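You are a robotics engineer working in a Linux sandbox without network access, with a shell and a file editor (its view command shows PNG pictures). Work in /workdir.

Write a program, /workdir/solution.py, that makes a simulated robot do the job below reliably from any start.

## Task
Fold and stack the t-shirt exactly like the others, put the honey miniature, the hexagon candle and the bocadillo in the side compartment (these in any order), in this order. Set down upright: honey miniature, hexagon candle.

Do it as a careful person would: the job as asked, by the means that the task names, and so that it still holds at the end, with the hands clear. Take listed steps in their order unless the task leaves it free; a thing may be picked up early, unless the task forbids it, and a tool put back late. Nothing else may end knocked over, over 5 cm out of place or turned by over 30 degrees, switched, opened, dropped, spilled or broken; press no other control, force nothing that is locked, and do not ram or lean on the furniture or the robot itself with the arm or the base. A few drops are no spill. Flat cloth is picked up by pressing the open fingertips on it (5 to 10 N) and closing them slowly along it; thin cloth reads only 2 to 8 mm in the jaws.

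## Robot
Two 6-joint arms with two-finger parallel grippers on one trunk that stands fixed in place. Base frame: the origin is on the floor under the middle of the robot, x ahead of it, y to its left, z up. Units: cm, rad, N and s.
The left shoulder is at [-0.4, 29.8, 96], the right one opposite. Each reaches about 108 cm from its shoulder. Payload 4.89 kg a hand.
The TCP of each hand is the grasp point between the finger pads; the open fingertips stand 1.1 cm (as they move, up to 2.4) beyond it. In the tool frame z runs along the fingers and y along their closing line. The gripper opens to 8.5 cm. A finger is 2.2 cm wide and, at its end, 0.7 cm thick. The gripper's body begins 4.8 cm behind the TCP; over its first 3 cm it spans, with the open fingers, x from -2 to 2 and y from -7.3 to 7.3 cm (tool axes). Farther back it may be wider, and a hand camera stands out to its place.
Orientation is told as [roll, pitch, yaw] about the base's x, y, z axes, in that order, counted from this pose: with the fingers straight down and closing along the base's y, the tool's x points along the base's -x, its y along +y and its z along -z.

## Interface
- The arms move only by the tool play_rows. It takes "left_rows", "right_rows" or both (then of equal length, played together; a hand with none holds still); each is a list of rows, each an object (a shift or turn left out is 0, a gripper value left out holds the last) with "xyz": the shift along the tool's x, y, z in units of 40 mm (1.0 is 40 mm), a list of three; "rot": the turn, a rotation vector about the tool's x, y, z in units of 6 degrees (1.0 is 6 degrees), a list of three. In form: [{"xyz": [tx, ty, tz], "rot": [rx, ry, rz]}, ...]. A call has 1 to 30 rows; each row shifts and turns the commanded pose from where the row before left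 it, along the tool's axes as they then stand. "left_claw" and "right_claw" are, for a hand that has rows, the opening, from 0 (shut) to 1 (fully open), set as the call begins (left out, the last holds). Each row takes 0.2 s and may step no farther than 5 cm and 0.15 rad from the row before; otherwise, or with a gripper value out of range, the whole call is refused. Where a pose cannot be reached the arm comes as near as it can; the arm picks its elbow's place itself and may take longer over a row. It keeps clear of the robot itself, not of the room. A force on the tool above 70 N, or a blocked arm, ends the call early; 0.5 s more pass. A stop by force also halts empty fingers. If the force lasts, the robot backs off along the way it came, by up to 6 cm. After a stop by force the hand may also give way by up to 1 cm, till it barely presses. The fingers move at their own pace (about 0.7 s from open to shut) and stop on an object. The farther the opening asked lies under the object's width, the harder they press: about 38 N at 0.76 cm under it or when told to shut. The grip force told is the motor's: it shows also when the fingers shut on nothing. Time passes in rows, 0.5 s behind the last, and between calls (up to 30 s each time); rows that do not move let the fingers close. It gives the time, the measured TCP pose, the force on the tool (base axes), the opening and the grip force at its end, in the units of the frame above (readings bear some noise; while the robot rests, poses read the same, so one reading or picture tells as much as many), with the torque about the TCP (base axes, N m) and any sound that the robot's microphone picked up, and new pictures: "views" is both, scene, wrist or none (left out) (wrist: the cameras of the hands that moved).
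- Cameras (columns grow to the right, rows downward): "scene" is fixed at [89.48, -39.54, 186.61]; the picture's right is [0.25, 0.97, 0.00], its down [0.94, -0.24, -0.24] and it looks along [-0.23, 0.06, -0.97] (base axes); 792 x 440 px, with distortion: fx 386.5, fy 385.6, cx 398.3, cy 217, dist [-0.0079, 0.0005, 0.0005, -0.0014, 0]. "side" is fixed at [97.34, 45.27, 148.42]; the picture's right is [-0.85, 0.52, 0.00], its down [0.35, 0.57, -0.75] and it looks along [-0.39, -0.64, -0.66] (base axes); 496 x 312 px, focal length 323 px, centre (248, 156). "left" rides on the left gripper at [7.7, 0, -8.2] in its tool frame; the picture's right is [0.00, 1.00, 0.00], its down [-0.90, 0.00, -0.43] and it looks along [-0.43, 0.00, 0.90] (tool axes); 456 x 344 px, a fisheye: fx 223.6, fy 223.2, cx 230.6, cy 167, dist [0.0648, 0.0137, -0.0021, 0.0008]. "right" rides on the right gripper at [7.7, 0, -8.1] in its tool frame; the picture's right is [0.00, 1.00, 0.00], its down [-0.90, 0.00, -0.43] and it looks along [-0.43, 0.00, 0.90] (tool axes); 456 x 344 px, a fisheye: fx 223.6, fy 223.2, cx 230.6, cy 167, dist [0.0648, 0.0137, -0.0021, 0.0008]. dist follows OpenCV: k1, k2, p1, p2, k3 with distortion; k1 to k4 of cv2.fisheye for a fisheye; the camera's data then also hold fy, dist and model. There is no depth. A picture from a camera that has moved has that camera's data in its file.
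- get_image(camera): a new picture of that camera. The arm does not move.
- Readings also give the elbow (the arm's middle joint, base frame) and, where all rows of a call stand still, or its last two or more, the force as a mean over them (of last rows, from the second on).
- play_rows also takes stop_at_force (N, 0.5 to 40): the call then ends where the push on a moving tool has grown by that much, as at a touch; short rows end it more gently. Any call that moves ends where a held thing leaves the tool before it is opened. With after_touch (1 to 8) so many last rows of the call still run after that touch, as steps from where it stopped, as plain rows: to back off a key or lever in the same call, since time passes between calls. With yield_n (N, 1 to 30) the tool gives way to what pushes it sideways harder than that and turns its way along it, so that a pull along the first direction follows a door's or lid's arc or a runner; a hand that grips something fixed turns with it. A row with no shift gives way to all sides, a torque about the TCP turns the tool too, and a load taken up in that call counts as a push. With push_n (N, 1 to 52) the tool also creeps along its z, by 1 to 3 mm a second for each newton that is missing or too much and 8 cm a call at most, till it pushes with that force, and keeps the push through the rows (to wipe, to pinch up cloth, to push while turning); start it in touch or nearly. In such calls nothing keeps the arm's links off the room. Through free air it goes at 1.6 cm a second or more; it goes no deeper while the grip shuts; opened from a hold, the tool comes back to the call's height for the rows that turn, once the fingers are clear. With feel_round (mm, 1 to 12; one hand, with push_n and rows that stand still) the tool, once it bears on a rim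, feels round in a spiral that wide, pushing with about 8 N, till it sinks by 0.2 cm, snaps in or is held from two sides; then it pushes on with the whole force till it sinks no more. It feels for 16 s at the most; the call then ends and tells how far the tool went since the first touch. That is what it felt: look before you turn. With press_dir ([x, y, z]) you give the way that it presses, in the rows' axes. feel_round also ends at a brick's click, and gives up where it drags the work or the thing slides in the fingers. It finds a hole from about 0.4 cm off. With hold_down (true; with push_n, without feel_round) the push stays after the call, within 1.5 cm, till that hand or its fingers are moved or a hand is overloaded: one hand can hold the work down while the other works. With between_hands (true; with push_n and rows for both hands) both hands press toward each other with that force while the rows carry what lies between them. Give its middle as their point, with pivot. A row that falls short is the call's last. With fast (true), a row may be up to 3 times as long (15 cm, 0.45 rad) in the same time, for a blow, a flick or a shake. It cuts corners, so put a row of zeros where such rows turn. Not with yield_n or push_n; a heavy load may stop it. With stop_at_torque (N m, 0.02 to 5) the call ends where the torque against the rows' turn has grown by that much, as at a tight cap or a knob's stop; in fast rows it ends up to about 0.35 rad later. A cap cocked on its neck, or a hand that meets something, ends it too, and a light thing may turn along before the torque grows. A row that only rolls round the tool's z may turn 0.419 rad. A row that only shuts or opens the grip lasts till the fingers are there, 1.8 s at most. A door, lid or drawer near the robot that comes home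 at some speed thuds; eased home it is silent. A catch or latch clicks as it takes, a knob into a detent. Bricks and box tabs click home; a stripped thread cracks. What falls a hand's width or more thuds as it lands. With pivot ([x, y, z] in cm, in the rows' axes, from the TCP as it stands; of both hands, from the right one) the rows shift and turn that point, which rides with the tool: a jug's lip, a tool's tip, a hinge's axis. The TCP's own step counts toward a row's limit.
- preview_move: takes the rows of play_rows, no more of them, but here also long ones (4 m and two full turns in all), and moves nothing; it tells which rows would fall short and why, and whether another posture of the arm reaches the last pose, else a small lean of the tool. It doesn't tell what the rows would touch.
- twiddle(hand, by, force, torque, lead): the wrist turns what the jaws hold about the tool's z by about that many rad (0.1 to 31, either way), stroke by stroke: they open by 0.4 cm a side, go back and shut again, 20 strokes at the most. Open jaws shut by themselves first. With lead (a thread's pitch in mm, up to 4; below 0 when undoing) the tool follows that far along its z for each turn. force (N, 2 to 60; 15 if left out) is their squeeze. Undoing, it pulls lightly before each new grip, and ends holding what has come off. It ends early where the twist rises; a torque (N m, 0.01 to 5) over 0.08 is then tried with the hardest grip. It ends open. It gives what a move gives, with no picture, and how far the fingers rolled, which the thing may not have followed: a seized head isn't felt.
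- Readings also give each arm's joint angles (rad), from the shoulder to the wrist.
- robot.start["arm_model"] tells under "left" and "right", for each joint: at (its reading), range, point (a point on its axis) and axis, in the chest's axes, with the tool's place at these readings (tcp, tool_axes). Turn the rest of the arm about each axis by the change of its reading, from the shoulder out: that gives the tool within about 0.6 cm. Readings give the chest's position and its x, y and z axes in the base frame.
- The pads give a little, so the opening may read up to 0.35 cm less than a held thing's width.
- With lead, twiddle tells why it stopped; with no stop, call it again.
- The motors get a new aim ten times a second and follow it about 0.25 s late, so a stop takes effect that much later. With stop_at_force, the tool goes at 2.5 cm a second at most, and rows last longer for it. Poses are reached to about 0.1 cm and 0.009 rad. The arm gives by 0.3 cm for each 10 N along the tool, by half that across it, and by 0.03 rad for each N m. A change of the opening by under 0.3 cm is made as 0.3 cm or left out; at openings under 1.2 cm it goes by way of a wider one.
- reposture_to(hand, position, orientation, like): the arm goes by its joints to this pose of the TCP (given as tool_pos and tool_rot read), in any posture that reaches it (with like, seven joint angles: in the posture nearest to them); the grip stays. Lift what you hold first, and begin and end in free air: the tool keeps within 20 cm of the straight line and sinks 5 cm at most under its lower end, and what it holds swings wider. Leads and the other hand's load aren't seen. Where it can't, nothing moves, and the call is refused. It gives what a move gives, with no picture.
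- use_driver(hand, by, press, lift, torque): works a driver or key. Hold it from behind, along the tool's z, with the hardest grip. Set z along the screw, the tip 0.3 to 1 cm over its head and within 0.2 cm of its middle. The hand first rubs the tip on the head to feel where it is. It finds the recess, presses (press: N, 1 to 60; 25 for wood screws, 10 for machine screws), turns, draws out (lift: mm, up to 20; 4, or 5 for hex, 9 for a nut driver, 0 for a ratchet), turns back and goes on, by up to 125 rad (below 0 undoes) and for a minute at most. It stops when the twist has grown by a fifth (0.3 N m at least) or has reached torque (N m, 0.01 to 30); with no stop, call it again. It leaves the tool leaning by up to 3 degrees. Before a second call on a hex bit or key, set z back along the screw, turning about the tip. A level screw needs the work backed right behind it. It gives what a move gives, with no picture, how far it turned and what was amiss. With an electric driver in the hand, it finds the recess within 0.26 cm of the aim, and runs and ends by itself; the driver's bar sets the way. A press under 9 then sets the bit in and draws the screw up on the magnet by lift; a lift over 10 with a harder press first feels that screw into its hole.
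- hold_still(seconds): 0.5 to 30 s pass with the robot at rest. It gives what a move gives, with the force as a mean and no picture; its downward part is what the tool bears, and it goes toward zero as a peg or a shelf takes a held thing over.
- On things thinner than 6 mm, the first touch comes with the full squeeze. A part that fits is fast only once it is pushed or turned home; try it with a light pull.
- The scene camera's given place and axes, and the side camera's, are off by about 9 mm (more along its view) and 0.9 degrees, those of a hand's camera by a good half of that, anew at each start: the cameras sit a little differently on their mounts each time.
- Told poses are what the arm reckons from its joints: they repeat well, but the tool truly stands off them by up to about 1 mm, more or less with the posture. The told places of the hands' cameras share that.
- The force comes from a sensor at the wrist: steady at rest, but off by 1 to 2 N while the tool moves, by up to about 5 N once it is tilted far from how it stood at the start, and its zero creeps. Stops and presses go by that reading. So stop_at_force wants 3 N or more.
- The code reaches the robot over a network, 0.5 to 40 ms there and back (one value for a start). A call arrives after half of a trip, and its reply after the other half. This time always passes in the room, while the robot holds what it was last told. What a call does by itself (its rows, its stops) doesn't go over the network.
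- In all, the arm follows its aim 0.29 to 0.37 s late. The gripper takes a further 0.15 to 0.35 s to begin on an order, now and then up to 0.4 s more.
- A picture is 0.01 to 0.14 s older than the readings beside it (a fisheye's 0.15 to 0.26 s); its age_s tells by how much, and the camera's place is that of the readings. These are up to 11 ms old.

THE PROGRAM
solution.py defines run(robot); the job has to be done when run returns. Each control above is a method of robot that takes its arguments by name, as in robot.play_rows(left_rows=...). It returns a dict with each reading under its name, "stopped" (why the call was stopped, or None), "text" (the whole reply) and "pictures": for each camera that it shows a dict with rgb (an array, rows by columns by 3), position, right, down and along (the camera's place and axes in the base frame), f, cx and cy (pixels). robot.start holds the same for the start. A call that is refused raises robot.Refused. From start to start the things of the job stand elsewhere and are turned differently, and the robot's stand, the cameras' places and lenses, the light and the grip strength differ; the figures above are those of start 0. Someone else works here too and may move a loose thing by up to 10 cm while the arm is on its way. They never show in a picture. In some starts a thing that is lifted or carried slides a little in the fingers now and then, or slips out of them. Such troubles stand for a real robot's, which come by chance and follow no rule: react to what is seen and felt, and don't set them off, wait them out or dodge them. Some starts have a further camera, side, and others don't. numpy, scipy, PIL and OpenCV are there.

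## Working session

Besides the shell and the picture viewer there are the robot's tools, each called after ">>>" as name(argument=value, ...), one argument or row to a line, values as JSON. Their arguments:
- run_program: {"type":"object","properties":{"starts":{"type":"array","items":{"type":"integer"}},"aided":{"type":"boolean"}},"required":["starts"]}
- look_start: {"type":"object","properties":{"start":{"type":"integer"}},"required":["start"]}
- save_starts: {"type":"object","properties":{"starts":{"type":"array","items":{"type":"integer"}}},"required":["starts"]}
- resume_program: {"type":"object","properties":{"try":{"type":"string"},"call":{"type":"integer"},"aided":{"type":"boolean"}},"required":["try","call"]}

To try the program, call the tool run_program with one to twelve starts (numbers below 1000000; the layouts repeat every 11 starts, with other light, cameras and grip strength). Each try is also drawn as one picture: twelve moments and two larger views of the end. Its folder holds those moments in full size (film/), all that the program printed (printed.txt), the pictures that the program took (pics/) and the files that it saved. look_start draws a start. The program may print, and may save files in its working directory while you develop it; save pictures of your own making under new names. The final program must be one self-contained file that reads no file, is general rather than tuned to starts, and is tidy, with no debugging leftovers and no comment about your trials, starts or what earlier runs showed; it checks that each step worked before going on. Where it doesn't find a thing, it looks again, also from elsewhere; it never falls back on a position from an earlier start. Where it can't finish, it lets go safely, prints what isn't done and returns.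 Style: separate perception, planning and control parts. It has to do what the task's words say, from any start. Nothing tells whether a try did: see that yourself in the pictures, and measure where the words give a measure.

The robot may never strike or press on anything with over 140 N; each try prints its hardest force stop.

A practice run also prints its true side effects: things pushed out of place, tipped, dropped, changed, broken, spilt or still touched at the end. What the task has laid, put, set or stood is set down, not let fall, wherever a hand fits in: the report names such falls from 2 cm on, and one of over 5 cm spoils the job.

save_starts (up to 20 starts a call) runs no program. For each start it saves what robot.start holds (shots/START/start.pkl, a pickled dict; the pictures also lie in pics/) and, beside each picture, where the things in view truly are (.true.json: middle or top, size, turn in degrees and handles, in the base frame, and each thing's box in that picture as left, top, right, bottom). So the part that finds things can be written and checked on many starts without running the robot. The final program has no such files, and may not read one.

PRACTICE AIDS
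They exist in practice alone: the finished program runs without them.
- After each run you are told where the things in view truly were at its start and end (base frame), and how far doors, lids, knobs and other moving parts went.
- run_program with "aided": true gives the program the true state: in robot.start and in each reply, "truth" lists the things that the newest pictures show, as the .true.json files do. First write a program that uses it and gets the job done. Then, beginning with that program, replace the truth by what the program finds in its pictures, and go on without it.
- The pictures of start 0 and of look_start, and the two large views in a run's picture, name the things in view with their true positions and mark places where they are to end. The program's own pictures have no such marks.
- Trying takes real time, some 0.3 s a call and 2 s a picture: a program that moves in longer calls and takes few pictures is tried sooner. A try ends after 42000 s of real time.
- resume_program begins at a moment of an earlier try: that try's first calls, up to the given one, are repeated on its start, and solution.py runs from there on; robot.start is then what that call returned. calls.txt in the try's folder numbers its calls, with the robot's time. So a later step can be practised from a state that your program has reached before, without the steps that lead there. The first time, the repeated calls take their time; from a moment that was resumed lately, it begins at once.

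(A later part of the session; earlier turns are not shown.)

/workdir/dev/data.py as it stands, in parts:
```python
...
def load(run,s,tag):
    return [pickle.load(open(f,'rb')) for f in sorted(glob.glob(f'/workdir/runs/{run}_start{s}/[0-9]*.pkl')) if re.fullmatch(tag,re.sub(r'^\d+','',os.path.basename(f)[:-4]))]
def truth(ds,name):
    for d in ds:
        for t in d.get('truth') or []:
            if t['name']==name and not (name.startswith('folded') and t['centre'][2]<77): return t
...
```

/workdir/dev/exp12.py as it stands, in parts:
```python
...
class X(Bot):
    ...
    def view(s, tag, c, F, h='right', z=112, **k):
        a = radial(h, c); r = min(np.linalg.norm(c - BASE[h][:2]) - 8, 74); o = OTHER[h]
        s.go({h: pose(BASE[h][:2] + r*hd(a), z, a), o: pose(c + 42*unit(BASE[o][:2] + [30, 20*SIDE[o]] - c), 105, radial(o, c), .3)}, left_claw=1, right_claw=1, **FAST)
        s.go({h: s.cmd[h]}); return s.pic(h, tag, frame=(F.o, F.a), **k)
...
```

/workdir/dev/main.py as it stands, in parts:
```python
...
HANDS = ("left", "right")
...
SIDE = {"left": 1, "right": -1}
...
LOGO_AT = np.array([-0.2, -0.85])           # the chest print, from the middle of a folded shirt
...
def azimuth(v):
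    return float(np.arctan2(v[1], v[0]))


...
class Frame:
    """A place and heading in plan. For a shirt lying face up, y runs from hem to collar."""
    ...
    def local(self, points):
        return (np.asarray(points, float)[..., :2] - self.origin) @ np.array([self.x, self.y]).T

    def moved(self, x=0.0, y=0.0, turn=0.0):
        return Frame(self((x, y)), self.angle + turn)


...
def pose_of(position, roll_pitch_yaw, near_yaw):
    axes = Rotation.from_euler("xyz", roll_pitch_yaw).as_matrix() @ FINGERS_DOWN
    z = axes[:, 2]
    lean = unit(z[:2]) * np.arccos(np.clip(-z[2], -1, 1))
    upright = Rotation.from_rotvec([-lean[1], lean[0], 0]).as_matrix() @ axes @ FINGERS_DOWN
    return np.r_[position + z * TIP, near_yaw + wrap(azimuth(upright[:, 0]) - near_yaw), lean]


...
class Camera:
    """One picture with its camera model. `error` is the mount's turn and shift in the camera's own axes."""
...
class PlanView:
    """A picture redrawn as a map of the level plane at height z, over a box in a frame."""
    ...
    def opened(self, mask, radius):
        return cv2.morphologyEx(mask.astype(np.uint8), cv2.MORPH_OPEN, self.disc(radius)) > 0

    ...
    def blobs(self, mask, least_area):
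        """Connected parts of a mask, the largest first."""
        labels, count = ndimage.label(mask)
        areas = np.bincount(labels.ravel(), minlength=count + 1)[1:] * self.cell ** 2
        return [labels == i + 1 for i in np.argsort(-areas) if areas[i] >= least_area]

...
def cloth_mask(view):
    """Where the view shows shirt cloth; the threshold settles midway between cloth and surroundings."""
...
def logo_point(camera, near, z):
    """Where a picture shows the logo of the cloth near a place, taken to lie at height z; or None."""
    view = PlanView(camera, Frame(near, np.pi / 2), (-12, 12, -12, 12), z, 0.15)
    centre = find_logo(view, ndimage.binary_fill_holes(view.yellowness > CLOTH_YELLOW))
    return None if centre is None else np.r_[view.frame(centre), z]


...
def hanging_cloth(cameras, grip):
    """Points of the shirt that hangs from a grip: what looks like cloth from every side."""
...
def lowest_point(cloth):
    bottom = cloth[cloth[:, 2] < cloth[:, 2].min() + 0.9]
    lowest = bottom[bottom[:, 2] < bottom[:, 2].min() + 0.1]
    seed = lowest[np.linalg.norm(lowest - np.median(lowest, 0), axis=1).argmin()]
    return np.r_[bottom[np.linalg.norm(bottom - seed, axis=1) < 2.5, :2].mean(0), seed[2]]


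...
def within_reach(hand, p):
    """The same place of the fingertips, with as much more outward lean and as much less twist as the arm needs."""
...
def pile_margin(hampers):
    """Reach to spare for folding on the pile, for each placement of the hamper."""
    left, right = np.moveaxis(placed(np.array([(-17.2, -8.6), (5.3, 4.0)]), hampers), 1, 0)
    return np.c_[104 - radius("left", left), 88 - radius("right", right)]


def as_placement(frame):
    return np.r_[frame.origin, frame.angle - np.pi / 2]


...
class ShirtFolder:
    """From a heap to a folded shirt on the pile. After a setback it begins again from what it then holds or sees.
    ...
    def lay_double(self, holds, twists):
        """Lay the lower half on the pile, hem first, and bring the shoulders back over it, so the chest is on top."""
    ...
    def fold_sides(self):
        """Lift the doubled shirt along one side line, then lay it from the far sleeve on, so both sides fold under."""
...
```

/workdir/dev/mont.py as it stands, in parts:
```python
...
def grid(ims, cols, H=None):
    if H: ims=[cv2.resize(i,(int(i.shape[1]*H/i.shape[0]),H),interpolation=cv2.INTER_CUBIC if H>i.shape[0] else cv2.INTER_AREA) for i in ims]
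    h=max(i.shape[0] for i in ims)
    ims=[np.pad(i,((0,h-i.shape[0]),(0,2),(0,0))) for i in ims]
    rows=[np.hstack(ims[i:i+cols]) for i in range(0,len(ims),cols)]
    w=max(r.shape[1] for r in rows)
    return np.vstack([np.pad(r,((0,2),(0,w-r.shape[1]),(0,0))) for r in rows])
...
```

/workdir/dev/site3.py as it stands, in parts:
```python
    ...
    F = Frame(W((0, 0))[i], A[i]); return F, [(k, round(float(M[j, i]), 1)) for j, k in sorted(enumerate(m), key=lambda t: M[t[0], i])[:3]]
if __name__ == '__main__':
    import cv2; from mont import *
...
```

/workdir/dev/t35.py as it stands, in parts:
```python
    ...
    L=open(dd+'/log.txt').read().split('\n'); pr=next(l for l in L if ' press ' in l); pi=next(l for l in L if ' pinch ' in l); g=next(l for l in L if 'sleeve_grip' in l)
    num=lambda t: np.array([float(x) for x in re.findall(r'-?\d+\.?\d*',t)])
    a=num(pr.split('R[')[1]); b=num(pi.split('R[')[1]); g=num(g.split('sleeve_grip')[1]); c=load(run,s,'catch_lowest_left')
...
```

View /workdir/v/a.png

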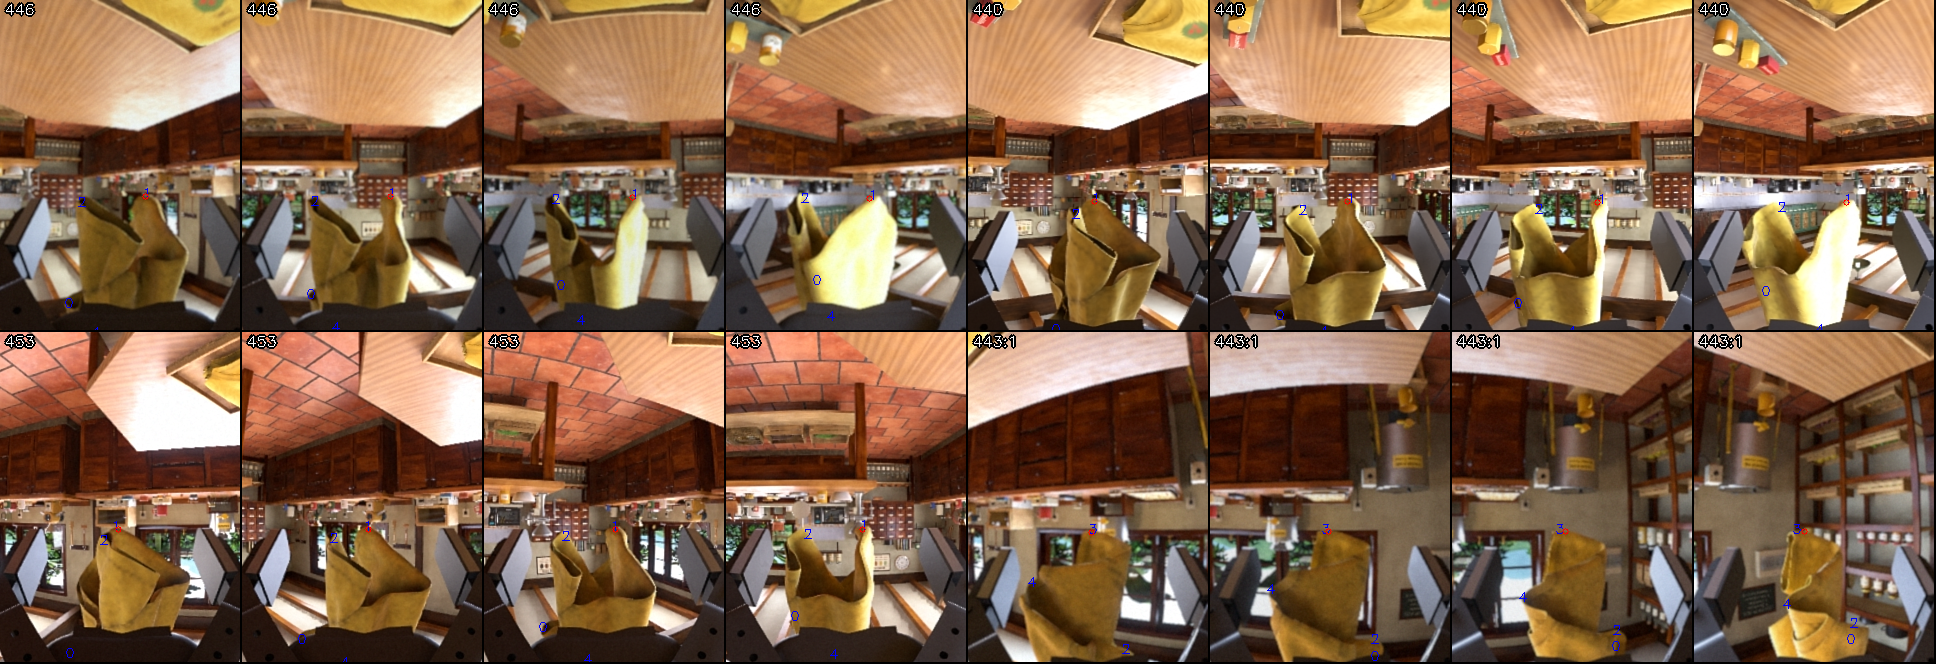

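```bash
cd /workdir/dev; cat > t41.py <<'E'
import sys; from main import *; from data import *
H=[]
for run in ('014','015','017'):
  for dd in sorted(glob.glob(f'/workdir/runs/{run}_start*')):
    s=dd.split('start')[-1]; al=load(run,s,'catch_lowest_.*')
    for n in range(len(al)//4):
        ds=al[4*n:4*n+4]; cams=[Camera(d['pic'],d['error']) for d in ds]
        st=ds[0]['state']; h=max(HANDS,key=lambda h:st[h+'_tool_pos'][2]); top=pose_of(np.array(st[h+'_tool_pos']),st[h+'_tool_rot'],0)
        cloth=hanging_cloth(cams,top); t=truth(ds,'yellow t-shirt')
        if cloth is None or t is None: continue
        H.append(dict(name=f'{s}:{n}',hand=h,top=top,cloth=cloth.astype(np.float32),k=np.array(t['own_corners']+[t['neck']])))
pickle.dump(H,open('hangs.pkl','wb')); print(len(H))
E
python t41.py; cat > t42.py <<'E'
import sys; from main import *; from data import *
from scipy.spatial import cKDTree
from scipy.sparse.csgraph import connected_components
H=pickle.load(open('hangs.pkl','rb'))
def parts(p):
    n,l=connected_components(cKDTree(p).sparse_distance_matrix(cKDTree(p),0.75),directed=False); return [p[l==i] for i in range(n) if (l==i).sum()>8]
for h in H:
    c=h['cloth'].astype(float); k=h['k']; held=np.linalg.norm(k-h['top'][:3],axis=1); z0=c[:,2].min(); out=''
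    for p in sorted(parts(c[c[:,2]<z0+4.5]),key=lambda p:p[:,2].min()):
        tip=lowest_point(p); d=np.linalg.norm(k-tip,axis=1); f=[]
        for up in (2,4,6,8):
            q=min(parts(c[c[:,2]<tip[2]+up+.1]) or [p],key=lambda q:np.linalg.norm(q-tip,axis=1).min()); sl=q[q[:,2]>tip[2]+up-.5]
            r=np.sort(cv2.minAreaRect(sl[:,:2].astype(np.float32))[1]) if len(sl) else [0,0]; f.append('%4.1fx%3.1f'%(r[1],r[0]))
        out+=f' | {d.argmin()}{"?" if d.min()>2.5 else " "} {h["top"][2]-tip[2]:.1f} az{np.degrees(azimuth(tip-h["top"][:3])):4.0f} '+' '.join(f)
    print(h['name'],h['hand'][0],held.argmin(),'%.0f'%held.min(),out)
E
python t42.py
```

```text
70
220:0 r 3 0  | 1  49.1 az  -1  7.7x1.9 11.7x2.2 13.4x2.7 20.2x13.6 | 2  48.3 az-168  6.4x3.0 14.4x7.1 20.7x10.8 21.7x14.5 | 2? 47.1 az 122  3.2x0.8 15.9x7.5 20.2x13.6 25.3x12.6
221:0 r 3 1  | 1  49.9 az   3  7.1x1.5  5.1x1.7 10.7x2.0 21.4x11.5 | 2  46.7 az-177  9.6x3.9 18.6x11.7 24.3x11.9 26.3x12.1
222:0 r 3 0  | 1  45.1 az -26  9.0x2.7 19.5x5.1 21.5x10.2 22.2x11.5 | 2  44.3 az 111  5.0x2.2 20.3x7.9 21.9x10.9 23.0x11.2
223:0 r 3 0  | 1  48.3 az -26  9.5x1.6  9.1x1.6 16.9x10.7 20.4x11.2 | 2? 47.5 az 159  7.9x3.0 12.6x5.7 18.9x10.7 21.3x11.5 | 2? 45.1 az  97 16.0x9.3 19.4x10.9 21.5x11.5 24.9x11.7
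224:0 r 3 0  | 1  49.0 az  21  9.1x3.4 11.4x3.1 13.7x4.2 20.3x12.9 | 2  47.4 az-159  6.7x2.7 11.9x4.4 20.0x12.6 17.9x16.9 | 2? 46.2 az 129  1.7x0.5 19.3x12.1 20.2x13.7 22.2x15.1 | 2? 45.4 az 157 11.9x4.4 20.0x12.6 17.9x16.9 23.9x14.4
225:0 r 3 1  | 1  48.2 az   4  8.0x2.4 11.2x2.5 18.6x10.0 23.0x13.9 | 2  47.0 az-166  5.4x1.3 18.0x9.7 21.4x12.9 28.5x13.3 | 2? 46.6 az 131  1.2x0.8 18.5x9.9 22.4x13.4 29.0x13.3 | 2? 44.6 az 131 18.5x9.9 22.4x13.4 29.0x13.3 28.1x12.5 | 1? 44.2 az -42  7.3x1.8 23.0x13.9 28.9x13.0 29.8x11.9
226:0 r 3 0  | 1  49.8 az  19  8.3x5.4 17.9x7.1 23.7x11.2 28.4x11.1 | 2  47.8 az-160  5.4x1.7 23.7x11.2 28.4x11.1 26.6x11.7 | 1? 47.4 az -50  6.5x1.4 24.4x11.3 28.3x11.0 25.9x11.6
227:0 r 3 1  | 1  49.5 az  17  8.8x2.3 12.8x2.5 18.9x4.2 27.1x15.9 | 2  47.9 az-152  7.3x3.8 20.5x5.5 20.8x19.7 28.0x14.5 | 2? 46.7 az-120  4.3x1.1 18.4x18.2 28.4x15.9 26.2x18.6 | 2? 45.9 az 155 20.5x5.5 20.8x19.7 28.0x14.5 26.2x19.4 | 2? 45.9 az -97 20.5x5.5 20.8x19.7 28.0x14.5 26.2x19.4
228:0 r 3 1  | 1  49.5 az  29  7.1x2.3 11.3x2.5 14.1x3.7 22.8x15.1 | 2  47.9 az-156  7.0x4.3 14.6x6.2 23.0x15.1 25.8x16.3 | 2? 46.7 az 124  7.3x1.0 17.8x13.6 23.2x15.8 29.0x15.5 | 1? 46.3 az 103  8.9x1.0 23.5x13.6 24.4x15.9 29.7x15.4 | 2? 45.9 az 151 14.6x6.2 23.0x15.1 25.8x16.3 29.3x15.3
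229:0 r 3 0  | 1  48.3 az -27  9.3x2.8 12.7x2.3 15.8x3.9 22.2x13.0 | 2  47.9 az 165  6.4x2.4 11.2x4.8 20.2x11.4 22.6x12.7
230:0 r 3 0  | 1  49.9 az  41  8.5x3.6 18.9x3.7 18.2x4.5 24.9x15.0 | 2  47.5 az-140 10.8x4.5 21.7x4.7 20.4x18.2 28.4x15.6
233:0 r 2 5  | 3  45.1 az  90  5.6x5.2 10.8x9.2 13.7x10.0 14.6x9.9
330:0 r 3 1  | 1  48.7 az  -1  8.6x1.7 11.9x2.7 21.5x11.1 22.4x14.7 | 2  47.5 az-175  7.4x3.4 11.6x4.8 21.1x13.6 24.0x18.7 | 2? 45.5 az 132 11.6x4.8 21.1x13.6 24.0x18.7 27.1x15.0
331:0 r 3 1  | 1  49.5 az  46  8.1x3.9 17.5x4.5 19.3x18.1 20.4x20.0 | 2  47.5 az-138 11.4x4.4 19.3x18.1 20.4x20.0 27.9x16.7
332:0 r 3 0  | 1  46.2 az -60 11.1x4.8 21.9x8.6 24.4x11.2 26.0x13.6
333:0 r 3 0  | 1? 40.3 az 149 14.9x6.5 14.3x10.7 14.7x13.0 14.6x14.5
333:1 r 3 0  | 1? 40.2 az 148 10.6x2.8 13.7x10.9 14.4x12.8 14.5x14.5
333:2 r 3 0  | 1? 40.3 az 149  9.9x2.4 14.4x10.6 14.6x12.9 14.5x14.4
334:0 r 3 0  | 1  48.6 az  -3  7.4x1.8 11.2x1.9 15.0x3.7 21.8x16.3 | 2  47.4 az-166  8.4x2.4 14.7x4.1 19.4x16.4 27.7x14.4
335:0 r 3 1  | 1  48.6 az   5  7.9x2.5 11.2x2.5 14.9x4.6 25.2x11.6 | 2  47.0 az-162  7.9x3.6 13.4x5.3 23.7x11.6 22.7x17.3 | 2? 46.6 az 132  1.6x0.4 13.9x5.6 25.2x11.6 22.4x18.0 | 2? 44.6 az 115 14.9x4.6 25.2x11.6 22.4x18.0 30.8x15.0
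336:0 r 3 0  | 1  47.9 az -10  9.1x5.2 16.0x7.6 19.0x10.2 21.0x10.7
336:1 l 1 2  | 3  45.1 az-153 12.8x8.5 16.8x11.2 18.4x13.2 18.4x15.3
337:0 r 2 1  | 3  40.4 az -94 10.4x4.3 12.8x9.8 15.7x12.7 16.1x15.9
338:0 r 3 1  | 1  48.2 az  10  6.8x2.0 12.0x2.8 18.9x13.1 19.8x14.7 | 2  47.4 az-146  6.6x2.7  8.8x4.1 19.7x13.0 20.8x15.0 | 2? 45.0 az 158 14.0x4.7 20.2x13.4 20.4x15.5 25.3x14.6
338:1 r 4 1  | 1  41.9 az  94  8.8x5.2 13.6x7.8 16.0x9.2 17.6x10.4
338:2 l 1 5  | 3? 44.4 az  94 17.9x5.4 22.7x8.9 23.3x9.2 23.7x9.7
339:0 r 3 0  | 1  47.9 az -17  9.9x2.0 13.0x3.0 21.4x11.1 23.0x12.1 | 2  47.5 az 165  7.0x2.5 12.3x4.9 22.2x11.4 20.5x12.3
339:1 r 3 10  | 1  45.5 az  50  5.9x1.4 14.5x3.8 13.2x6.3 12.8x8.0
339:2 l 1 3  | 3? 44.0 az-133  9.6x8.4 18.6x9.5 14.5x11.1 16.4x12.0
340:0 r 3 0  | 1  49.1 az  -1  7.7x2.3 10.4x2.5 17.7x3.5 24.3x7.6 | 2? 47.5 az 173  7.6x2.4 10.0x3.2 14.0x3.4 27.1x14.8
340:1 l 2 12  | 3  32.4 az -55  5.2x2.9  5.9x3.8  5.6x3.4  3.6x1.3
340:2 r 3 2  | 1  44.4 az 176  6.6x2.3 12.8x4.2 14.7x13.2 15.2x13.8 | 2  42.4 az  19  6.2x2.1 14.7x13.2 15.2x13.8 14.8x14.2 | 2? 40.8 az  83 14.7x12.7 14.7x13.9 15.1x13.7 21.6x12.9
343:0 r 2 1  | 3  41.0 az 126 11.6x6.3 10.3x9.6 12.0x10.4 18.4x11.7
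343:1 l 3 2  | 1  43.4 az  17  9.0x2.9 16.0x11.0 16.4x12.9 16.9x12.3
440:0 r 3 1  | 2  47.4 az 172  7.5x3.2 13.2x5.7 23.5x12.0 26.1x12.0 | 1  47.4 az  -9 11.3x2.8 16.4x3.4 23.5x12.0 26.1x12.0
441:0 r 3 0  | 1  49.5 az   7  9.6x2.7 20.8x6.4 23.8x9.1 23.8x10.4 | 2  47.1 az-174 11.6x1.4 24.0x9.1 24.0x10.6 28.4x10.2 | 2? 47.1 az 121  6.5x0.8 24.0x9.1 24.0x10.6 28.4x10.2
441:1 r 3 9  | 1  47.0 az  14  7.9x3.3 13.8x3.2 19.2x7.0 23.1x11.3
441:2 l 1 3  | 3  45.4 az 106 10.8x2.0 11.3x3.0 14.4x10.4 14.0x10.0 | 3? 41.4 az -70 14.4x10.4 14.0x10.0 18.8x9.4 10.0x9.6
442:0 r 3 0  | 2  47.6 az 160  8.7x3.2 10.7x4.9 19.2x12.4 20.8x12.3 | 1  47.6 az -17 10.0x2.5 14.9x2.9 19.2x12.4 20.8x12.3
442:1 l 1 3  | 3  43.9 az  50 13.9x3.7 19.0x5.0 22.9x9.6 22.8x12.7
442:2 l 1 4  | 3  44.7 az  58 10.0x6.4 16.0x8.8 19.4x9.1 23.8x11.9
443:0 r 3 1  | 1  48.3 az  24  8.2x2.3 13.4x2.1 18.7x12.3 18.5x13.8 | 2  47.9 az-146  7.2x3.6 14.5x5.6 19.0x12.2 24.5x14.8 | 2? 44.3 az 121 18.7x12.3 18.5x13.8 24.2x15.3 26.7x13.4
443:1 l 1 3  | 3  43.8 az  16  9.6x8.4 17.4x8.7 19.8x9.4 20.0x9.5
444:0 r 3 0  | 1  48.3 az  12 11.0x4.4 16.3x12.9 15.6x14.4 17.6x15.5
445:0 r 2 1  | 3  43.0 az 130  7.7x3.8 14.7x7.1 17.0x8.7 15.2x10.1
445:1 r 2 1  | 3  43.1 az 130  6.5x2.3 15.7x7.1 16.8x9.7 18.9x9.9
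445:2 l 3 3  | 2? 44.2 az  49 11.6x2.6 19.9x9.6 18.4x10.6 16.4x10.8
445:3 r 3 8  | 1  44.2 az -52  8.9x4.5 10.8x6.8 15.4x9.0 19.4x10.4 | 2  39.8 az  97  6.8x2.3 22.3x10.6 22.6x10.7 23.0x10.5
445:4 l 1 3  | 3  45.8 az -87  6.0x3.6 10.4x6.8 12.5x9.5 12.9x9.2
446:0 r 3 1  | 2  47.9 az-159  6.9x3.1 10.4x4.0 14.7x5.2 19.1x13.1 | 1  47.9 az  32  8.3x2.9 11.2x2.7 16.0x4.1 19.1x13.1
446:1 r 2 7  | 0  44.2 az  92  6.4x4.0  9.6x8.0 16.3x8.1 14.8x12.0 | 3  39.8 az-154  9.1x2.9 15.2x12.4 20.6x11.4 24.6x11.3
446:2 l 0 4  | 2  43.8 az -91 10.4x8.8 16.4x9.6 18.4x9.7 22.3x10.4
447:0 r 3 0  | 1  49.4 az  22  9.3x4.7 18.7x8.5 23.9x10.2 24.7x11.1 | 1? 46.6 az -47  7.5x1.1 24.8x11.0 25.4x12.1 27.9x13.5 | 2? 46.2 az -94 20.6x9.6 24.7x11.1 25.6x12.6 28.5x13.5
447:1 l 1 2  | 3  45.0 az -70 14.6x10.1 20.8x19.6 24.5x16.8 27.9x16.2
448:0 r 2 1  | 3? 44.3 az 133  9.1x3.4 13.8x10.3 18.1x12.0 19.7x10.4
448:1 r 2 1  | 3  44.7 az  87  5.2x3.6  9.6x5.2 17.5x10.5 19.5x10.2 | 0  43.5 az 175  8.7x3.1  9.9x5.1 17.5x10.6 19.1x12.3 | 0? 40.7 az -78 17.5x10.5 19.5x10.2 19.1x11.3 24.2x10.4
448:2 l 3 3  | 1  45.4 az 133  7.6x1.9 11.0x2.0 15.1x4.3 17.9x13.0 | 2  43.4 az  -5 10.3x4.7 18.2x6.5 17.9x13.0 22.6x13.5 | 1? 42.6 az-114  6.5x1.9 19.7x12.2 21.2x13.3 21.9x13.8 | 2? 42.2 az -64 17.3x5.5 19.4x12.4 21.6x13.5 22.6x13.8 | 2? 41.4 az  78 15.1x4.3 17.9x13.0 22.6x13.5 23.1x13.8 | 2? 41.4 az -82 18.2x6.5 17.9x13.0 22.6x13.5 23.1x13.8
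448:3 r 3 7  | 1  48.5 az  -1  6.5x3.0 10.8x4.4 13.9x6.9 22.5x10.9
448:4 l 1 3  | 3  43.7 az -60 11.4x6.9 13.6x10.3 14.6x10.7 12.8x12.4
449:0 r 1 10  | 3  28.9 az 104  5.6x3.2  6.4x3.7  4.6x1.8  0.0x0.0
449:1 r 1 10  | 3  28.5 az  97  6.0x1.2  8.8x4.0 11.4x6.3 12.5x7.4
449:2 l 3 4  | 1  46.6 az -96  6.4x2.8  9.4x6.3 13.4x11.2 16.5x14.9 | 2  43.4 az-141 12.9x12.3 14.4x13.2 18.4x15.2 20.4x16.8
449:3 r 1 4  | 3  44.7 az 137  6.8x4.0 14.6x6.2 16.4x8.0 17.3x8.3
449:4 r 3 4  | 1  46.3 az-118  8.0x2.4 14.8x9.6 16.8x9.1 19.0x10.3
449:5 r 3 4  | 1  46.2 az-116  7.6x2.4 14.8x9.2 16.8x8.6 16.2x7.7
449:6 l 1 0  | 3  49.4 az -20  8.2x2.3 14.0x5.9 22.2x12.7 25.9x14.9
450:0 r 3 1  | 1  48.8 az -22  9.8x3.7 13.2x3.6 20.9x10.4 23.8x11.6 | 2? 44.8 az 118 20.9x10.4 23.8x11.6 25.2x10.9 21.3x11.7
453:0 r 3 0  | 2  47.4 az 163  6.1x2.5 11.1x5.0 15.6x14.0 20.6x11.7 | 1  47.4 az -13  8.8x2.0 13.0x2.8 15.6x14.0 20.6x11.7
453:1 l 1 3  | 3  43.3 az  72 14.8x7.8 21.8x9.6 24.0x10.1 24.3x11.6
453:2 l 1 3  | 3  43.7 az  46 12.0x6.6 15.5x6.9 21.1x7.7 22.6x8.0
```

```bash
cd /workdir/dev; for s in 441 445 447; do grep -E '!! lay_double|stretch L|> lay_double' ../runs/017_start$s/log.txt | tail -7 | cut -c1-260 | sed 's/; the commanded pose is now the measured one//'; done; BOX='(-36,24,-18,18)' CELL=.14 COLS=4 python rep.py 017 fold_sides; grep -E 'fit_collar|shoulder_pin|press L|pinch L' ../runs/017_start445/log.txt | tail -6 | cut -c1-200
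```

```text
#89 [129s r1826]      stretch L[ 47.42 -12.84 124.17] F[-0.5 -1.1 -0.8] w0.07 R[ 64.4  -40.43 124.2 ] F[-2.2  3.2 -0.4] w0.2
#90 [130s r1847]      stretch L[ 47.13 -12.38 124.16] F[-0.2 -0.8 -0.4] w0.07 R[ 64.61 -40.89 124.18] F[-1.8  3.4 -0.1] w0.2
#91 [131s r1869]      stretch L[ 46.91 -11.98 124.23] F[ 0.  -1.6 -0.6] w0.07 R[ 64.86 -41.28 124.17] F[-2.8  3.5  0.5] w0.2
#95 [137s r2057]   !! lay_double stopped in row 9 (left hand): the held thing left the tool L[55.49 -7.59 87.63] F[-0.5 -1.3 -0.3] w0.0 R[ 72.68 -35.54  87.6 ] F[-0.1  3.6  0. ] w0.2
#125 [192s r3472]      stretch L[ 60.29 -12.93 114.61] F[-0.2 -1.5 -0.2] w0.23 R[ 73.55 -59.07 110.54] F[ 0.7  3.7 -1.1] w0.43
#126 [193s r3490]      stretch L[ 60.07 -12.19 114.68] F[-0.1 -2.  -0.2] w0.23 R[ 73.79 -59.75 110.54] F[ 0.5  4.  -0.9] w0.43
#127 [194s r3507]      stretch L[ 59.88 -11.48 114.73] F[-0.2 -2.5 -0.2] w0.23 R[ 74.02 -60.47 110.43] F[ 1.   4.7 -0.9] w0.49
#164 [252s r5000] > lay_double
#166 [256s r5057]      stretch L[ 48.01 -19.08 124.37] F[ 0.4  0.2 -3.2] w0.13 R[ 75.66 -34.98 124.44] F[-1.2  0.4 -0.4] w0.21
#167 [257s r5068]      stretch L[ 47.51 -18.87 124.36] F[ 0.8 -0.1 -2.6] w0.13 R[ 76.08 -35.28 124.36] F[-0.4  0.4  0. ] w0.21
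#168 [258s r5079]      stretch L[ 47.08 -18.67 124.31] F[ 2.  -0.7 -2.1] w0.13 R[ 76.44 -35.51 124.4 ] F[-1.7  0.7  0.4] w0.21
#172 [264s r5181]   !! lay_double stopped in row 12 (left hand): the held thing left the tool L[ 50.5  -14.14  82.6 ] F[ 2.6  1.  -0.2] w0.0 R[ 79.2  -29.87  82.43] F[-0.4 -0.2  1.7] w0.21
#184 [285s r5633]      stretch L[ 58.37  -1.33 115.83] F[-0.6 -0.9  0.1] w0.4 R[ 51.24 -14.48 115.85] F[0.  1.  0.4] w0.48
#185 [286s r5661]      stretch L[ 58.56  -1.02 115.83] F[-1.8 -1.8 -0.4] w0.4 R[ 51.   -14.82 115.83] F[ 1.3  2.4 -0.4] w0.48
#95 [140s r2218]      stretch L[ 50.88  28.48 114.59] F[-1.7 -2.6  1.4] w0.22 R[ 28.25 -16.38 110.37] F[ 5.   0.9 -1.8] w0.36
#110 [163s r2733] > lay_double
#112 [167s r2822]      stretch L[ 51.04 -15.56 124.08] F[-0.1 -0.7  0.5] w0.22 R[ 63.77 -44.4  124.43] F[ 2.6 -0.7 -2. ] w0.11
#113 [168s r2845]      stretch L[ 50.88 -15.07 124.05] F[-0.4 -0.6  0.8] w0.22 R[ 63.94 -44.9  124.43] F[ 2.2 -0.4 -1.5] w0.11
#114 [169s r2875]      stretch L[ 50.64 -14.62 124.04] F[-0.1 -1.2  1.1] w0.22 R[ 64.21 -45.34 124.42] F[ 2.5  0.1 -2.2] w0.11
#118 [176s r3124]   !! lay_double stopped in row 12 (right hand): the held thing left the tool L[ 56.27 -13.06  82.43] F[-1.4 -0.9  1.1] w0.22 R[ 68.72 -42.3   82.3 ] F[ 2.5 -0.4  0.6] w0.0
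#129 [199s r3738]      stretch L[ 69.88  -7.04 115.68] F[-1.1 -0.1  0.6] w0.22 R[ 56.67 -13.6  115.72] F[ 2.4  0.1 -0.1] w0.68
440 fold_s x -23.2..10.3 y -10.5..8.5 size [17.8 29.6] top 3.7 own (-17.0,7.7,-4.5) (9.7,7.7,0.1) (15.0,1.9,-3.5) (-25.8,-2.0,-2.9) (-7.3,9.6,0.5)
443 fold_s x -23.2..13.4 y -11.7..9.5 size [17.2 33.7] top 2.9 own (-18.1,6.3,-4.5) (9.1,9.5,0.0) (16.3,1.9,-3.2) (-27.1,0.8,-3.0) (-7.0,9.7,0.4)
444 fold_s x -23.1..10.8 y -11.4..7.2 size [18.5 30.7] top 2.5 own (-18.0,6.3,-4.5) (10.0,7.2,-0.9) (15.2,-0.2,-1.1) (-26.5,0.4,-3.8) (-6.8,9.4,0.2)
445 fold_s x -26.7..11.2 y -12.0..9.8 size [17.6 30.9] top 3.6 own (-18.1,5.3,-4.5) (7.4,9.3,0.2) (13.5,0.2,-1.2) (-26.7,3.2,-4.6) (-8.8,6.9,0.8)
447 fold_s x -27.4..10.5 y -9.7..10.5 size [20.2 38.9] top 3.5 own (-17.7,11.0,-4.5) (9.5,10.3,-0.7) (13.7,1.1,-0.4) (-27.4,1.8,-4.6) (-7.4,7.2,0.7)
449 fold_s x -23.3..10.6 y -12.2..5.3 size [15.7 26.8] top 2.8 own (-17.6,0.4,-4.5) (7.0,8.1,0.7) (12.8,-0.4,-0.1) (-26.8,0.1,-3.6) (-8.6,10.0,0.2)
450 fold_s x -26.2..10.3 y -9.9..8.8 size [18.8 37.2] top 3.6 own (-16.9,7.7,-4.5) (10.3,8.8,0.7) (12.5,-0.8,-2.0) (-26.9,0.1,-2.7) (-8.0,7.7,0.9)
450 fold_s x -26.2..10.3 y -9.9..8.8 size [18.8 37.2] top 3.6 own (-16.9,7.7,-4.5) (10.3,8.8,0.7) (12.5,-0.8,-2.0) (-26.9,0.1,-2.7) (-8.0,7.7,0.9)
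#163 [249s r4943]      pinch L[ 66.81 -37.73  77.17] F[ 0.7 -0.1  2.4] w0.17 R[ 90.81 -56.47  77.09] F[-0.5  0.8  7.2] w0.21
#178 [274s r5241]      press L[65.6  -1.45 81.68] F[0.2 0.  1.3] w5.56 R[ 58.72 -13.92  81.81] F[-1.1 -0.6  8.6] w5.56
#179 [275s r5260]      press L[65.61 -1.47 81.58] F[ 0.3 -0.9  5.7] w5.56 R[ 58.7  -13.93  81.83] F[ 0.6 -0.2  6.2] w5.52
#180 [276s r5279]      press L[65.61 -1.47 81.54] F[-0.3 -0.1  8. ] w5.61 R[ 58.7  -13.91  81.79] F[-0.6 -0.1  9.9] w5.56
#181 [279s r5366]      pinch L[65.61 -1.3  81.83] F[-1.4  5.9 14.7] w0.44 R[ 58.71 -13.9   81.79] F[0.2 0.3 9.2] w5.56
#182 [282s r5488]      pinch L[65.62 -1.32 81.83] F[-0.8  4.8 14. ] w0.44 R[ 58.68 -13.88  82.15] F[-2.5  1.5 17.2] w0.53
```

View /workdir/v/a.png

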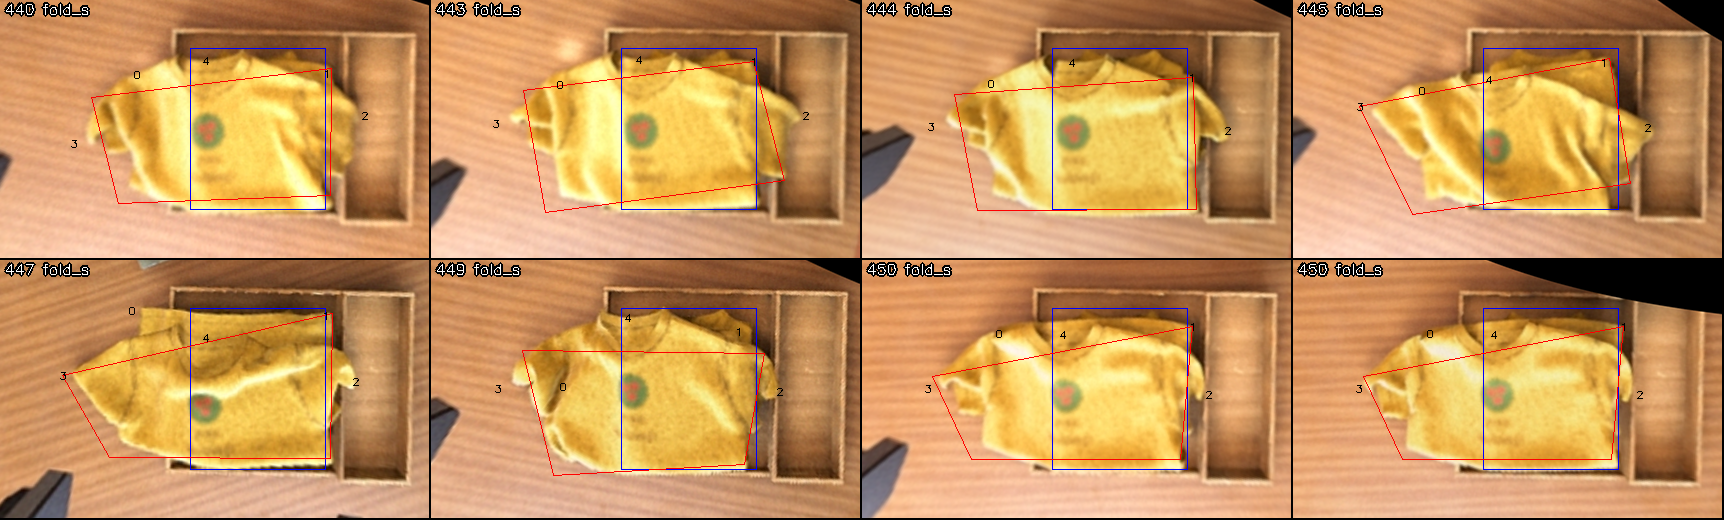

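```bash
cd /workdir/dev; cat > t43.py <<'E'
from main import *; from data import *
for run in ('014','015','017'):
  for dd in sorted(glob.glob(f'/workdir/runs/{run}_start*')):
    s=dd.split('start')[-1]; out=''
    for d in load(run,s,'fold_sides_right'):
        P=Frame(*d['pile']); l=logo_point(Camera(d['pic'],d['error']),P((-6.7,0)),d['pile_z']+.6); out+=' dbl '+(str(P.local(l).round(1)) if l is not None else 'None')
    for d in load(run,s,'(is_neat|check_fold)_right'):
        P=Frame(*d['pile']); cam=Camera(d['pic'],d['error']); top=d['pile_z']; view = PlanView(cam, P, (-24, 24, -24, 24), top + 1.5, 0.2)
        g=view.grid[view.blobs(view.opened(cloth_mask(view), 0.4),200)[0]]; l=logo_point(cam,P(LOGO_AT),top+2.5); t=truth([d],'yellow t-shirt'); c=P.local(np.array(t['corners']))
        out+=f" | seen {g.min(0).round(1)}{g.max(0).round(1)} logo {None if l is None else P.local(l).round(1)} true {c.min(0).round(1)}{c.max(0).round(1)} size {t.get('size')}"
    if out: print(s,out)
print(t)
E
python t43.py; cat dry.py fake.py | head -90
```

```text
220  dbl [-7.6 -0.8] | seen [ -8.8 -13.6][10.  10.8] logo [-0.4 -1. ] true [ -8.6 -12.5][9.9 8.9] size None
221  dbl [-7. -1.] | seen [ -8.8 -13. ][ 9.8 11. ] logo [-0.5 -1.4] true [ -8.2 -12.8][9.3 9.1] size None
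222  dbl [-6.1 -0.6] | seen [ -9.6 -12.6][10.8 10. ] logo [-0.8 -1.1] true [ -9.5 -11.4][8.8 8.9] size None
223  dbl [-6.4 -0.8] | seen [-14.2 -12.4][10.6 12. ] logo [-0.3 -0.8] true [ -8.1 -12.4][10.8  9.4] size None
224  dbl [-6.4 -0.7] | seen [-14.4 -12.8][ 9.8 11.4] logo [-0.6 -0.9] true [ -7.7 -12.2][8.9 9.7] size None
225  dbl None dbl [-6.6 -0.8] | seen [-15.4 -13. ][10.4 11.2] logo [-0.5 -1.4] true [ -7.9 -12.2][9.7 8.6] size None
226  dbl [-6.5 -1. ] | seen [ -9.2 -12.2][10.4 10.8] logo [-0.3 -1. ] true [ -8.5 -11.7][9.5 9.4] size None
227  dbl [-7.4 -1. ] | seen [ -9.6 -13.6][10.8 11. ] logo [-0.6 -1.2] true [ -9.4 -12.8][10.1  8.7] size None
228  dbl [-6.9 -1. ] | seen [-10.4 -13.6][10.4 11.2] logo [-0.1 -1.8] true [ -9.1 -12.9][10.1  9.2] size None
229  dbl [-7.2 -1.7] | seen [-10.  -11.2][ 9.6 12. ] logo [-0.8 -0.8] true [-8.4 -9.9][ 8.9 11.5] size None
230  dbl [-6.3 -0.7] | seen [ -9.6 -12.6][10.  10.8] logo [-0.8 -1.1] true [ -8.9 -11.7][10.2  9. ] size None
330  dbl None dbl [-6.   0.1] | seen [ -9.  -12.6][ 9.8 11.4] logo [-1.3  0.1] true [ -9.3 -12. ][ 9.7 10. ] size None
331  dbl [-6.9  0. ]
334  dbl [-6.2 -0.5]
335  dbl [-6.2 -0.3] | seen [ -8.6 -12.4][10.2 10.8] logo [-1.1 -0.2] true [ -8.6 -13. ][8.8 9.5] size None
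336  dbl [-6.4 -0.8] | seen [ -9.6 -12.6][ 9.8 11.2] logo [-1.  -0.3] true [ -9.9 -12.8][9.  9.2] size None
338  dbl [-7.6 -0.2] | seen [ -9.6 -14. ][10.2 10.8] logo [-0.3 -0.6] true [ -9.6 -13.1][8.8 8.4] size None
340  dbl [-6.3 -0.7]
440  dbl [-7.  -0.4] | seen [ -9.8 -11. ][10.  11.6] logo [-0.6  0.6] true [-9.8 -9.9][ 9.7 10.2] size None
443  dbl [-6.5 -0.4] | seen [ -9.2 -10.8][ 9.8 12.2] logo [-1.1  0.9] true [-9.3 -9.8][ 8.6 11.6] size None
444  dbl [-6.3 -0.5] | seen [ -9.2 -11.4][10.  11.6] logo [-1.   0.7] true [ -9.  -10.6][ 9.5 10.9] size None
445  dbl [-7.7 -2.5] | seen [ -8.8 -10.6][ 9.8 12.8] logo [-1.5  0.9] true [-8.7 -8.4][ 7.6 12.7] size None
447  dbl [-7.5 -2.7] | seen [-10.8  -9.8][10.2 13.6] logo [-1.9  1.5] true [-10.8  -6.9][10.2 11.4] size None | seen [-10.8 -10.2][10.4 13. ] logo [-1.8  1.6] true [-10.8  -6.9][10.2 11.4] size None
449  dbl [-8.  -0.3] | seen [ -9.  -12.2][10.  12.6] logo [-0.9  0.7] true [ -9.4 -11.6][ 9.4 11.1] size None
450  dbl None dbl [-7.5 -0.8] | seen [-10. -11.][ 9.6 11.2] logo [-1.2  0.1] true [ -9.6 -10.9][ 8.9 11. ] size None
{'name': 'yellow t-shirt', 'centre': [77.3, -9.9, 80.5], 'corners': [[63.3, -10.6, 79.9], [76.0, -23.7, 80.3], [90.5, -8.9, 80.8], [78.8, 2.7, 81.2]], 'top_z': 82.6, 'own_corners': [[71.4, -17.4, 79.4], [68.3, -14.3, 79.4], [74.9, -12.0, 79.7], [73.2, -7.1, 79.3]], 'lies_open': 0.27, 'neck': [70.7, -17.7, 80.1]}
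"""kinematic dry run of main.py with stubbed perception"""
import sys, os, pickle, numpy as np, importlib, harness, fake, tweak
from data import S13
W=pickle.load(open('world13.pkl','rb')); os.makedirs('/tmp/dry',exist_ok=True); os.chdir('/tmp/dry')
import main as M
for s in [int(a) for a in sys.argv[2:]] or S13[:11]:
    importlib.reload(M); mode=sys.argv[1]; w=W[s]; T=M.Frame(*w['pile']); r=fake.Fake(s%11); open('log.txt','w').close(); G=[g for g in w['gifts']]
    from data import load, truth
    t=truth(load('013',s,'heap.*'),'yellow t-shirt'); k=np.array(t['own_corners']); old=r.play_rows; st={'n':0,'gifts':[M.Spot(1,G[0]),M.Spot(1,G[1]),M.Spot(-1,G[2])],'face':mode=='down'}
    def play(**kw):
        out=old(**kw)
        for h in M.HANDS:
            c=kw.get(h+'_claw')
            if c==0: r.st[h+'_width']=.5
            if c is not None: r.st[h+'_grip_force']=20
        return r.reply()
    r.play_rows=play; r.get_image=lambda camera: dict(pictures=r.start['pictures'])
    M.spot_pile=lambda c:T.origin; M.calibrate=lambda p,n,s:(np.zeros(6),n); M.fit_pile=lambda c,l:(T,.3); M.fit_hamper=lambda c,g,*a:(g[0],.08); M.find_table=lambda c,i:w['table']
    M.spot_gifts=lambda *a:list(st['gifts']); M.spot_loose_cloth=lambda *a:np.array(t['centre'][:2]); M.cloth_footprint=lambda *a:M.Footprint(np.array(t['centre'][:2]),k[2:,:2])
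    M.sleeve_grip=lambda f:M.Grip(k[3,:2],-M.heading(M.azimuth(f.middle-k[2,:2])-.4),True)
    def hc(c,top):
        st['h']=st.get('h',0)+1; L=(38 if mode=='short' and st['h']<3 else 49 if st['h']==1 else 45); return top[:3]+np.array([(2,0,-L),(2,1,1-L),(2,5,2.-L)])
    M.hanging_cloth=hc
    def collar(c,site,pile):
        st['n']+=1; return site,(.6 if mode in('bad','flip') and st['n']<3 else .2),not((st['face'] or mode=='flip') and st['n']<3)
    M.fit_collar=collar; M.logo_point=lambda c,n,z:np.r_[n,z]; M.judge_fold=lambda *a:(3. if mode=='untidy' and st['n']<2 else 1.,1.); M.fit_gift=lambda c,sg,n,f:M.Gift(M.GIFT_KINDS[0 if sg>0 else 2],n,.3,.8)
    p=harness.Proxy(r,M); p.save=False; harness.instrument(M,p); M.run(p); print('layout',s%11,'clock',round(r.st['clock']),'calls',p.calls); os.system(f'cp log.txt log{s%11}.txt')
"""kinematic stand-in robot to catch errors before a slow run"""
import pickle, json, sys, os, numpy as np
from mot import *
class Refused(Exception): pass
class Fake:
    Refused = Refused
    def __init__(s, n):
        s.start = pickle.load(open(f'/workdir/shots/{n}/start.pkl', 'rb')); s.st = dict(s.start)
        s.start['truth'] = s.truth = [t for c in ('scene', 'side') for t in json.load(open(f'/workdir/shots/{n}/pics/000_{c}.true.json'))['things']]
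        s.P = {h: (np.array(s.st[h+'_tool_pos']), Rot.from_euler('xyz', s.st[h+'_tool_rot']).as_matrix() @ R0) for h in HANDS}
    def reply(s):
        for h in HANDS: s.st[h+'_tool_pos'] = s.P[h][0]; s.st[h+'_tool_rot'] = Rot.from_matrix(s.P[h][1] @ R0).as_euler('xyz')
        return dict(s.st, truth=s.truth)
    def play_rows(s, **k):
        s.st['text'] = ''; s.st['stopped'] = None; m = 3 if k.get('fast') else 1
        for h in HANDS:
            if h+'_claw' in k: s.st[h+'_width'] = max(0.2, k[h+'_claw']*8.5); assert 0 <= k[h+'_claw'] <= 1
            rows = k.get(h+'_rows', []); assert len(rows) <= 30
            for r in rows:
                p, R = s.P[h]; d = np.array(r.get('xyz', [0, 0, 0]))*4; w = np.array(r.get('rot', [0, 0, 0]))*np.radians(6)
                assert np.linalg.norm(d) <= 5*m and np.linalg.norm(w) <= .15*m, (d, w)
                s.P[h] = p + R @ d, R @ Rot.from_rotvec(w).as_matrix()
                P = from_tcp(s.P[h][0], Rot.from_matrix(s.P[h][1] @ R0).as_euler('xyz'), 0); a = arm(h, P)
                if a[0] < 0 or abs(a[1]) > 3 or a[2] < 83: print('   REACH', h, P, np.round(a, 1).tolist())
                if 'stop_at_force' in k and P[2] <= 74.5: s.st['stopped'] = 'force'; break
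        s.st['clock'] += 0.5 + 0.2*max(len(k.get(h+'_rows', [])) for h in HANDS)
        return s.reply()
    def get_image(s, camera): return s.reply()
```

```bash
cd /workdir/dev; cat > t44.py <<'E'
from main import *; from data import *
import main as M
D=[]
for run in ('014','015','017'):
  for dd in sorted(glob.glob(f'/workdir/runs/{run}_start*')):
    s=dd.split('start')[-1]; L=open(dd+'/log.txt').read()
    num=lambda t: np.array([float(x) for x in re.findall(r'-?\d+\.?\d*',t)])
    if run!='017': continue
    n=0
    for m in re.finditer(r'< lay_out F\(([^)]*)\)(?:.*\n)*?.*fit_collar \(F\(([^)]*)\) ([\d.]+)',L):
        a,b=num(m.group(1)),num(m.group(2)); A,B=Frame(a,np.radians(a[2])),Frame(b,np.radians(b[2])); sh=np.array([(-14.5,39.5),(14.5,39.5)])
        if float(m.group(3))<.5: print(s,n,(A.local(B(sh))-sh).round(1).ravel())
        n+=1
class A:
    def __init__(s): s.aim={h:np.zeros(6) for h in HANDS}; s.bad={h:[0,0] for h in HANDS}; s.who={}
    def go(s,*ways,**k):
        for w in ways:
            for h,p in w.items():
                d=within_reach(h,p)-p; s.aim[h]=p; s.bad[h]=np.maximum(s.bad[h],[np.hypot(*d[4:]),abs(d[3])])
    carry=attempt=go
    def pinch(s,way,*a): s.go(way); s.p=way
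    def stretch(s,*a): pass
    def let_go(s,*a): pass
    def span(s): return float(np.linalg.norm(s.aim["left"][:3] - s.aim["right"][:3]))
class S:
    pile_z=79.2
    def look(s,*a): pass
    def follow_hamper(s,*a): pass
M.logo_point=lambda c,n,z:np.r_[n,z]+0
def ev(x,y,t):
    f=ShirtFolder.__new__(ShirtFolder); f.arms=A(); f.scene=S(); H=Frame((x,y),np.radians(t)); f.scene.pile=H.moved(-4.7)
    try:
        f.lay_double({h:np.array([SIDE[h]*14.5,38.4]) for h in HANDS},{h:0 for h in HANDS}); f.fold_sides()
    except Setback: return '     --     '
    b=f.arms.bad; return '%2.0f/%1.0f %2.0f/%1.0f r%2.0f'%(b['left'][0]*10,b['left'][1]*10,b['right'][0]*10,b['right'][1]*10,pile_margin(as_placement(H)[None])[0,1]+20)
if __name__=='__main__':
  for t in (170,180,195,215,235):
    print('heading',t)
    for y in (30,22,14,6): print(y,' | '.join(ev(x,y,t) for x in (72,78,84,90)))
  print(ev(74.3,-6.2,219),ev(65,-14,203),ev(68,0,232))
E
python t44.py
```

```text
440 0 [ 0.5 -3.9  0.5 -3.6]
441 0 [ 0.4 -1.9  0.3 -3.1]
441 1 [ 3.6 -4.2  3.4 -8. ]
442 0 [-0.3 -2.9 -0.4 -3.9]
442 1 [-4.7 -8.4 -4.9 -4.9]
442 2 [-5.  -9.3 -5.3 -5.2]
443 0 [ 1.5 -2.1  1.5 -3.7]
443 1 [-1.  -4.4 -1.  -3.7]
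444 0 [ 0.9 -1.9  0.9 -1.9]
445 1 [-5.2 -6.7 -5.5 -2.6]
446 1 [-3.2 -4.4 -3.2 -3.2]
447 0 [-0.4 -5.1 -0.4 -5.1]
447 1 [-2.8 -3.8 -3.  -0.9]
448 1 [ 2.2 -4.2  2.1 -7.1]
449 1 [-4.9 -5.5 -5.6  0.8]
450 0 [ 1.3 -4.1  1.3 -4.9]
453 0 [ 0.4 -2.2  0.3 -3.7]
453 1 [-4.6 -8.8 -4.8 -5.2]
453 2 [-4.2 -7.8 -4.4 -4.7]
heading 170
30  2/0 11/0 r 8 |  3/0 12/0 r 4 |  3/0 16/0 r-0 |      --     
22  0/0  8/0 r14 |  2/0  9/0 r10 |  2/0 11/0 r 5 |  4/0 16/0 r 1
14  0/4  5/0 r20 |  1/3  7/0 r15 |      --      |      --     
6  3/3  3/0 r25 |  3/3  4/0 r20 |  3/1  6/0 r16 |  5/1  8/0 r11
heading 180
30      --      |      --      |      --      |      --     
22  1/4  6/0 r15 |  3/4  8/0 r11 |  2/3 10/0 r 7 |  3/2 14/0 r 2
14  2/4  4/0 r21 |  3/3  5/0 r16 |  3/2  6/0 r12 |  4/1  9/0 r 7
6  3/3  1/0 r26 |  3/2  2/0 r22 |  2/1  4/0 r17 |  4/0  6/0 r12
heading 195
30  1/4  7/0 r11 |  3/4 10/0 r 7 |  2/2 13/0 r 3 |  3/2 12/0 r-2
22  2/3  4/0 r17 |  3/2  5/0 r13 |  3/1  7/0 r 8 |  2/0 12/0 r 4
14  3/2  1/0 r23 |  3/0  3/0 r18 |  3/0  5/0 r14 |  3/0  9/0 r 9
6  3/0  1/0 r28 |  3/0  3/0 r23 |  3/0  5/0 r19 |  4/0  7/0 r14
heading 215
30  1/1  9/0 r13 |  2/0 13/0 r 9 |  3/0 13/0 r 5 |  3/0 15/0 r 1
22  1/0  7/0 r19 |  3/0 10/0 r15 |  3/0 13/0 r11 |  4/0 13/0 r 6
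14  1/0  5/0 r25 |  3/0  8/0 r20 |  4/0 12/0 r16 |  5/0 14/0 r11
6  2/0  5/0 r30 |  4/0  7/0 r25 |  4/0 10/0 r21 |  6/0 14/0 r16
heading 235
30  0/0 14/0 r15 |  1/0 15/0 r11 |  3/0 17/0 r 7 |  4/0 17/0 r 2
22  0/0 13/0 r21 |  1/0 14/0 r17 |  4/0 17/0 r12 |  5/0 17/0 r 8
14  0/0 10/0 r27 |  2/0 15/0 r22 |  4/0 15/0 r17 |  6/0 18/0 r13
6  1/0  9/0 r32 |  3/0 11/0 r27 |  5/0 15/0 r22 |  7/0 18/0 r17
 4/0  6/0 r36  4/0  1/0 r46  0/0  7/0 r38
```

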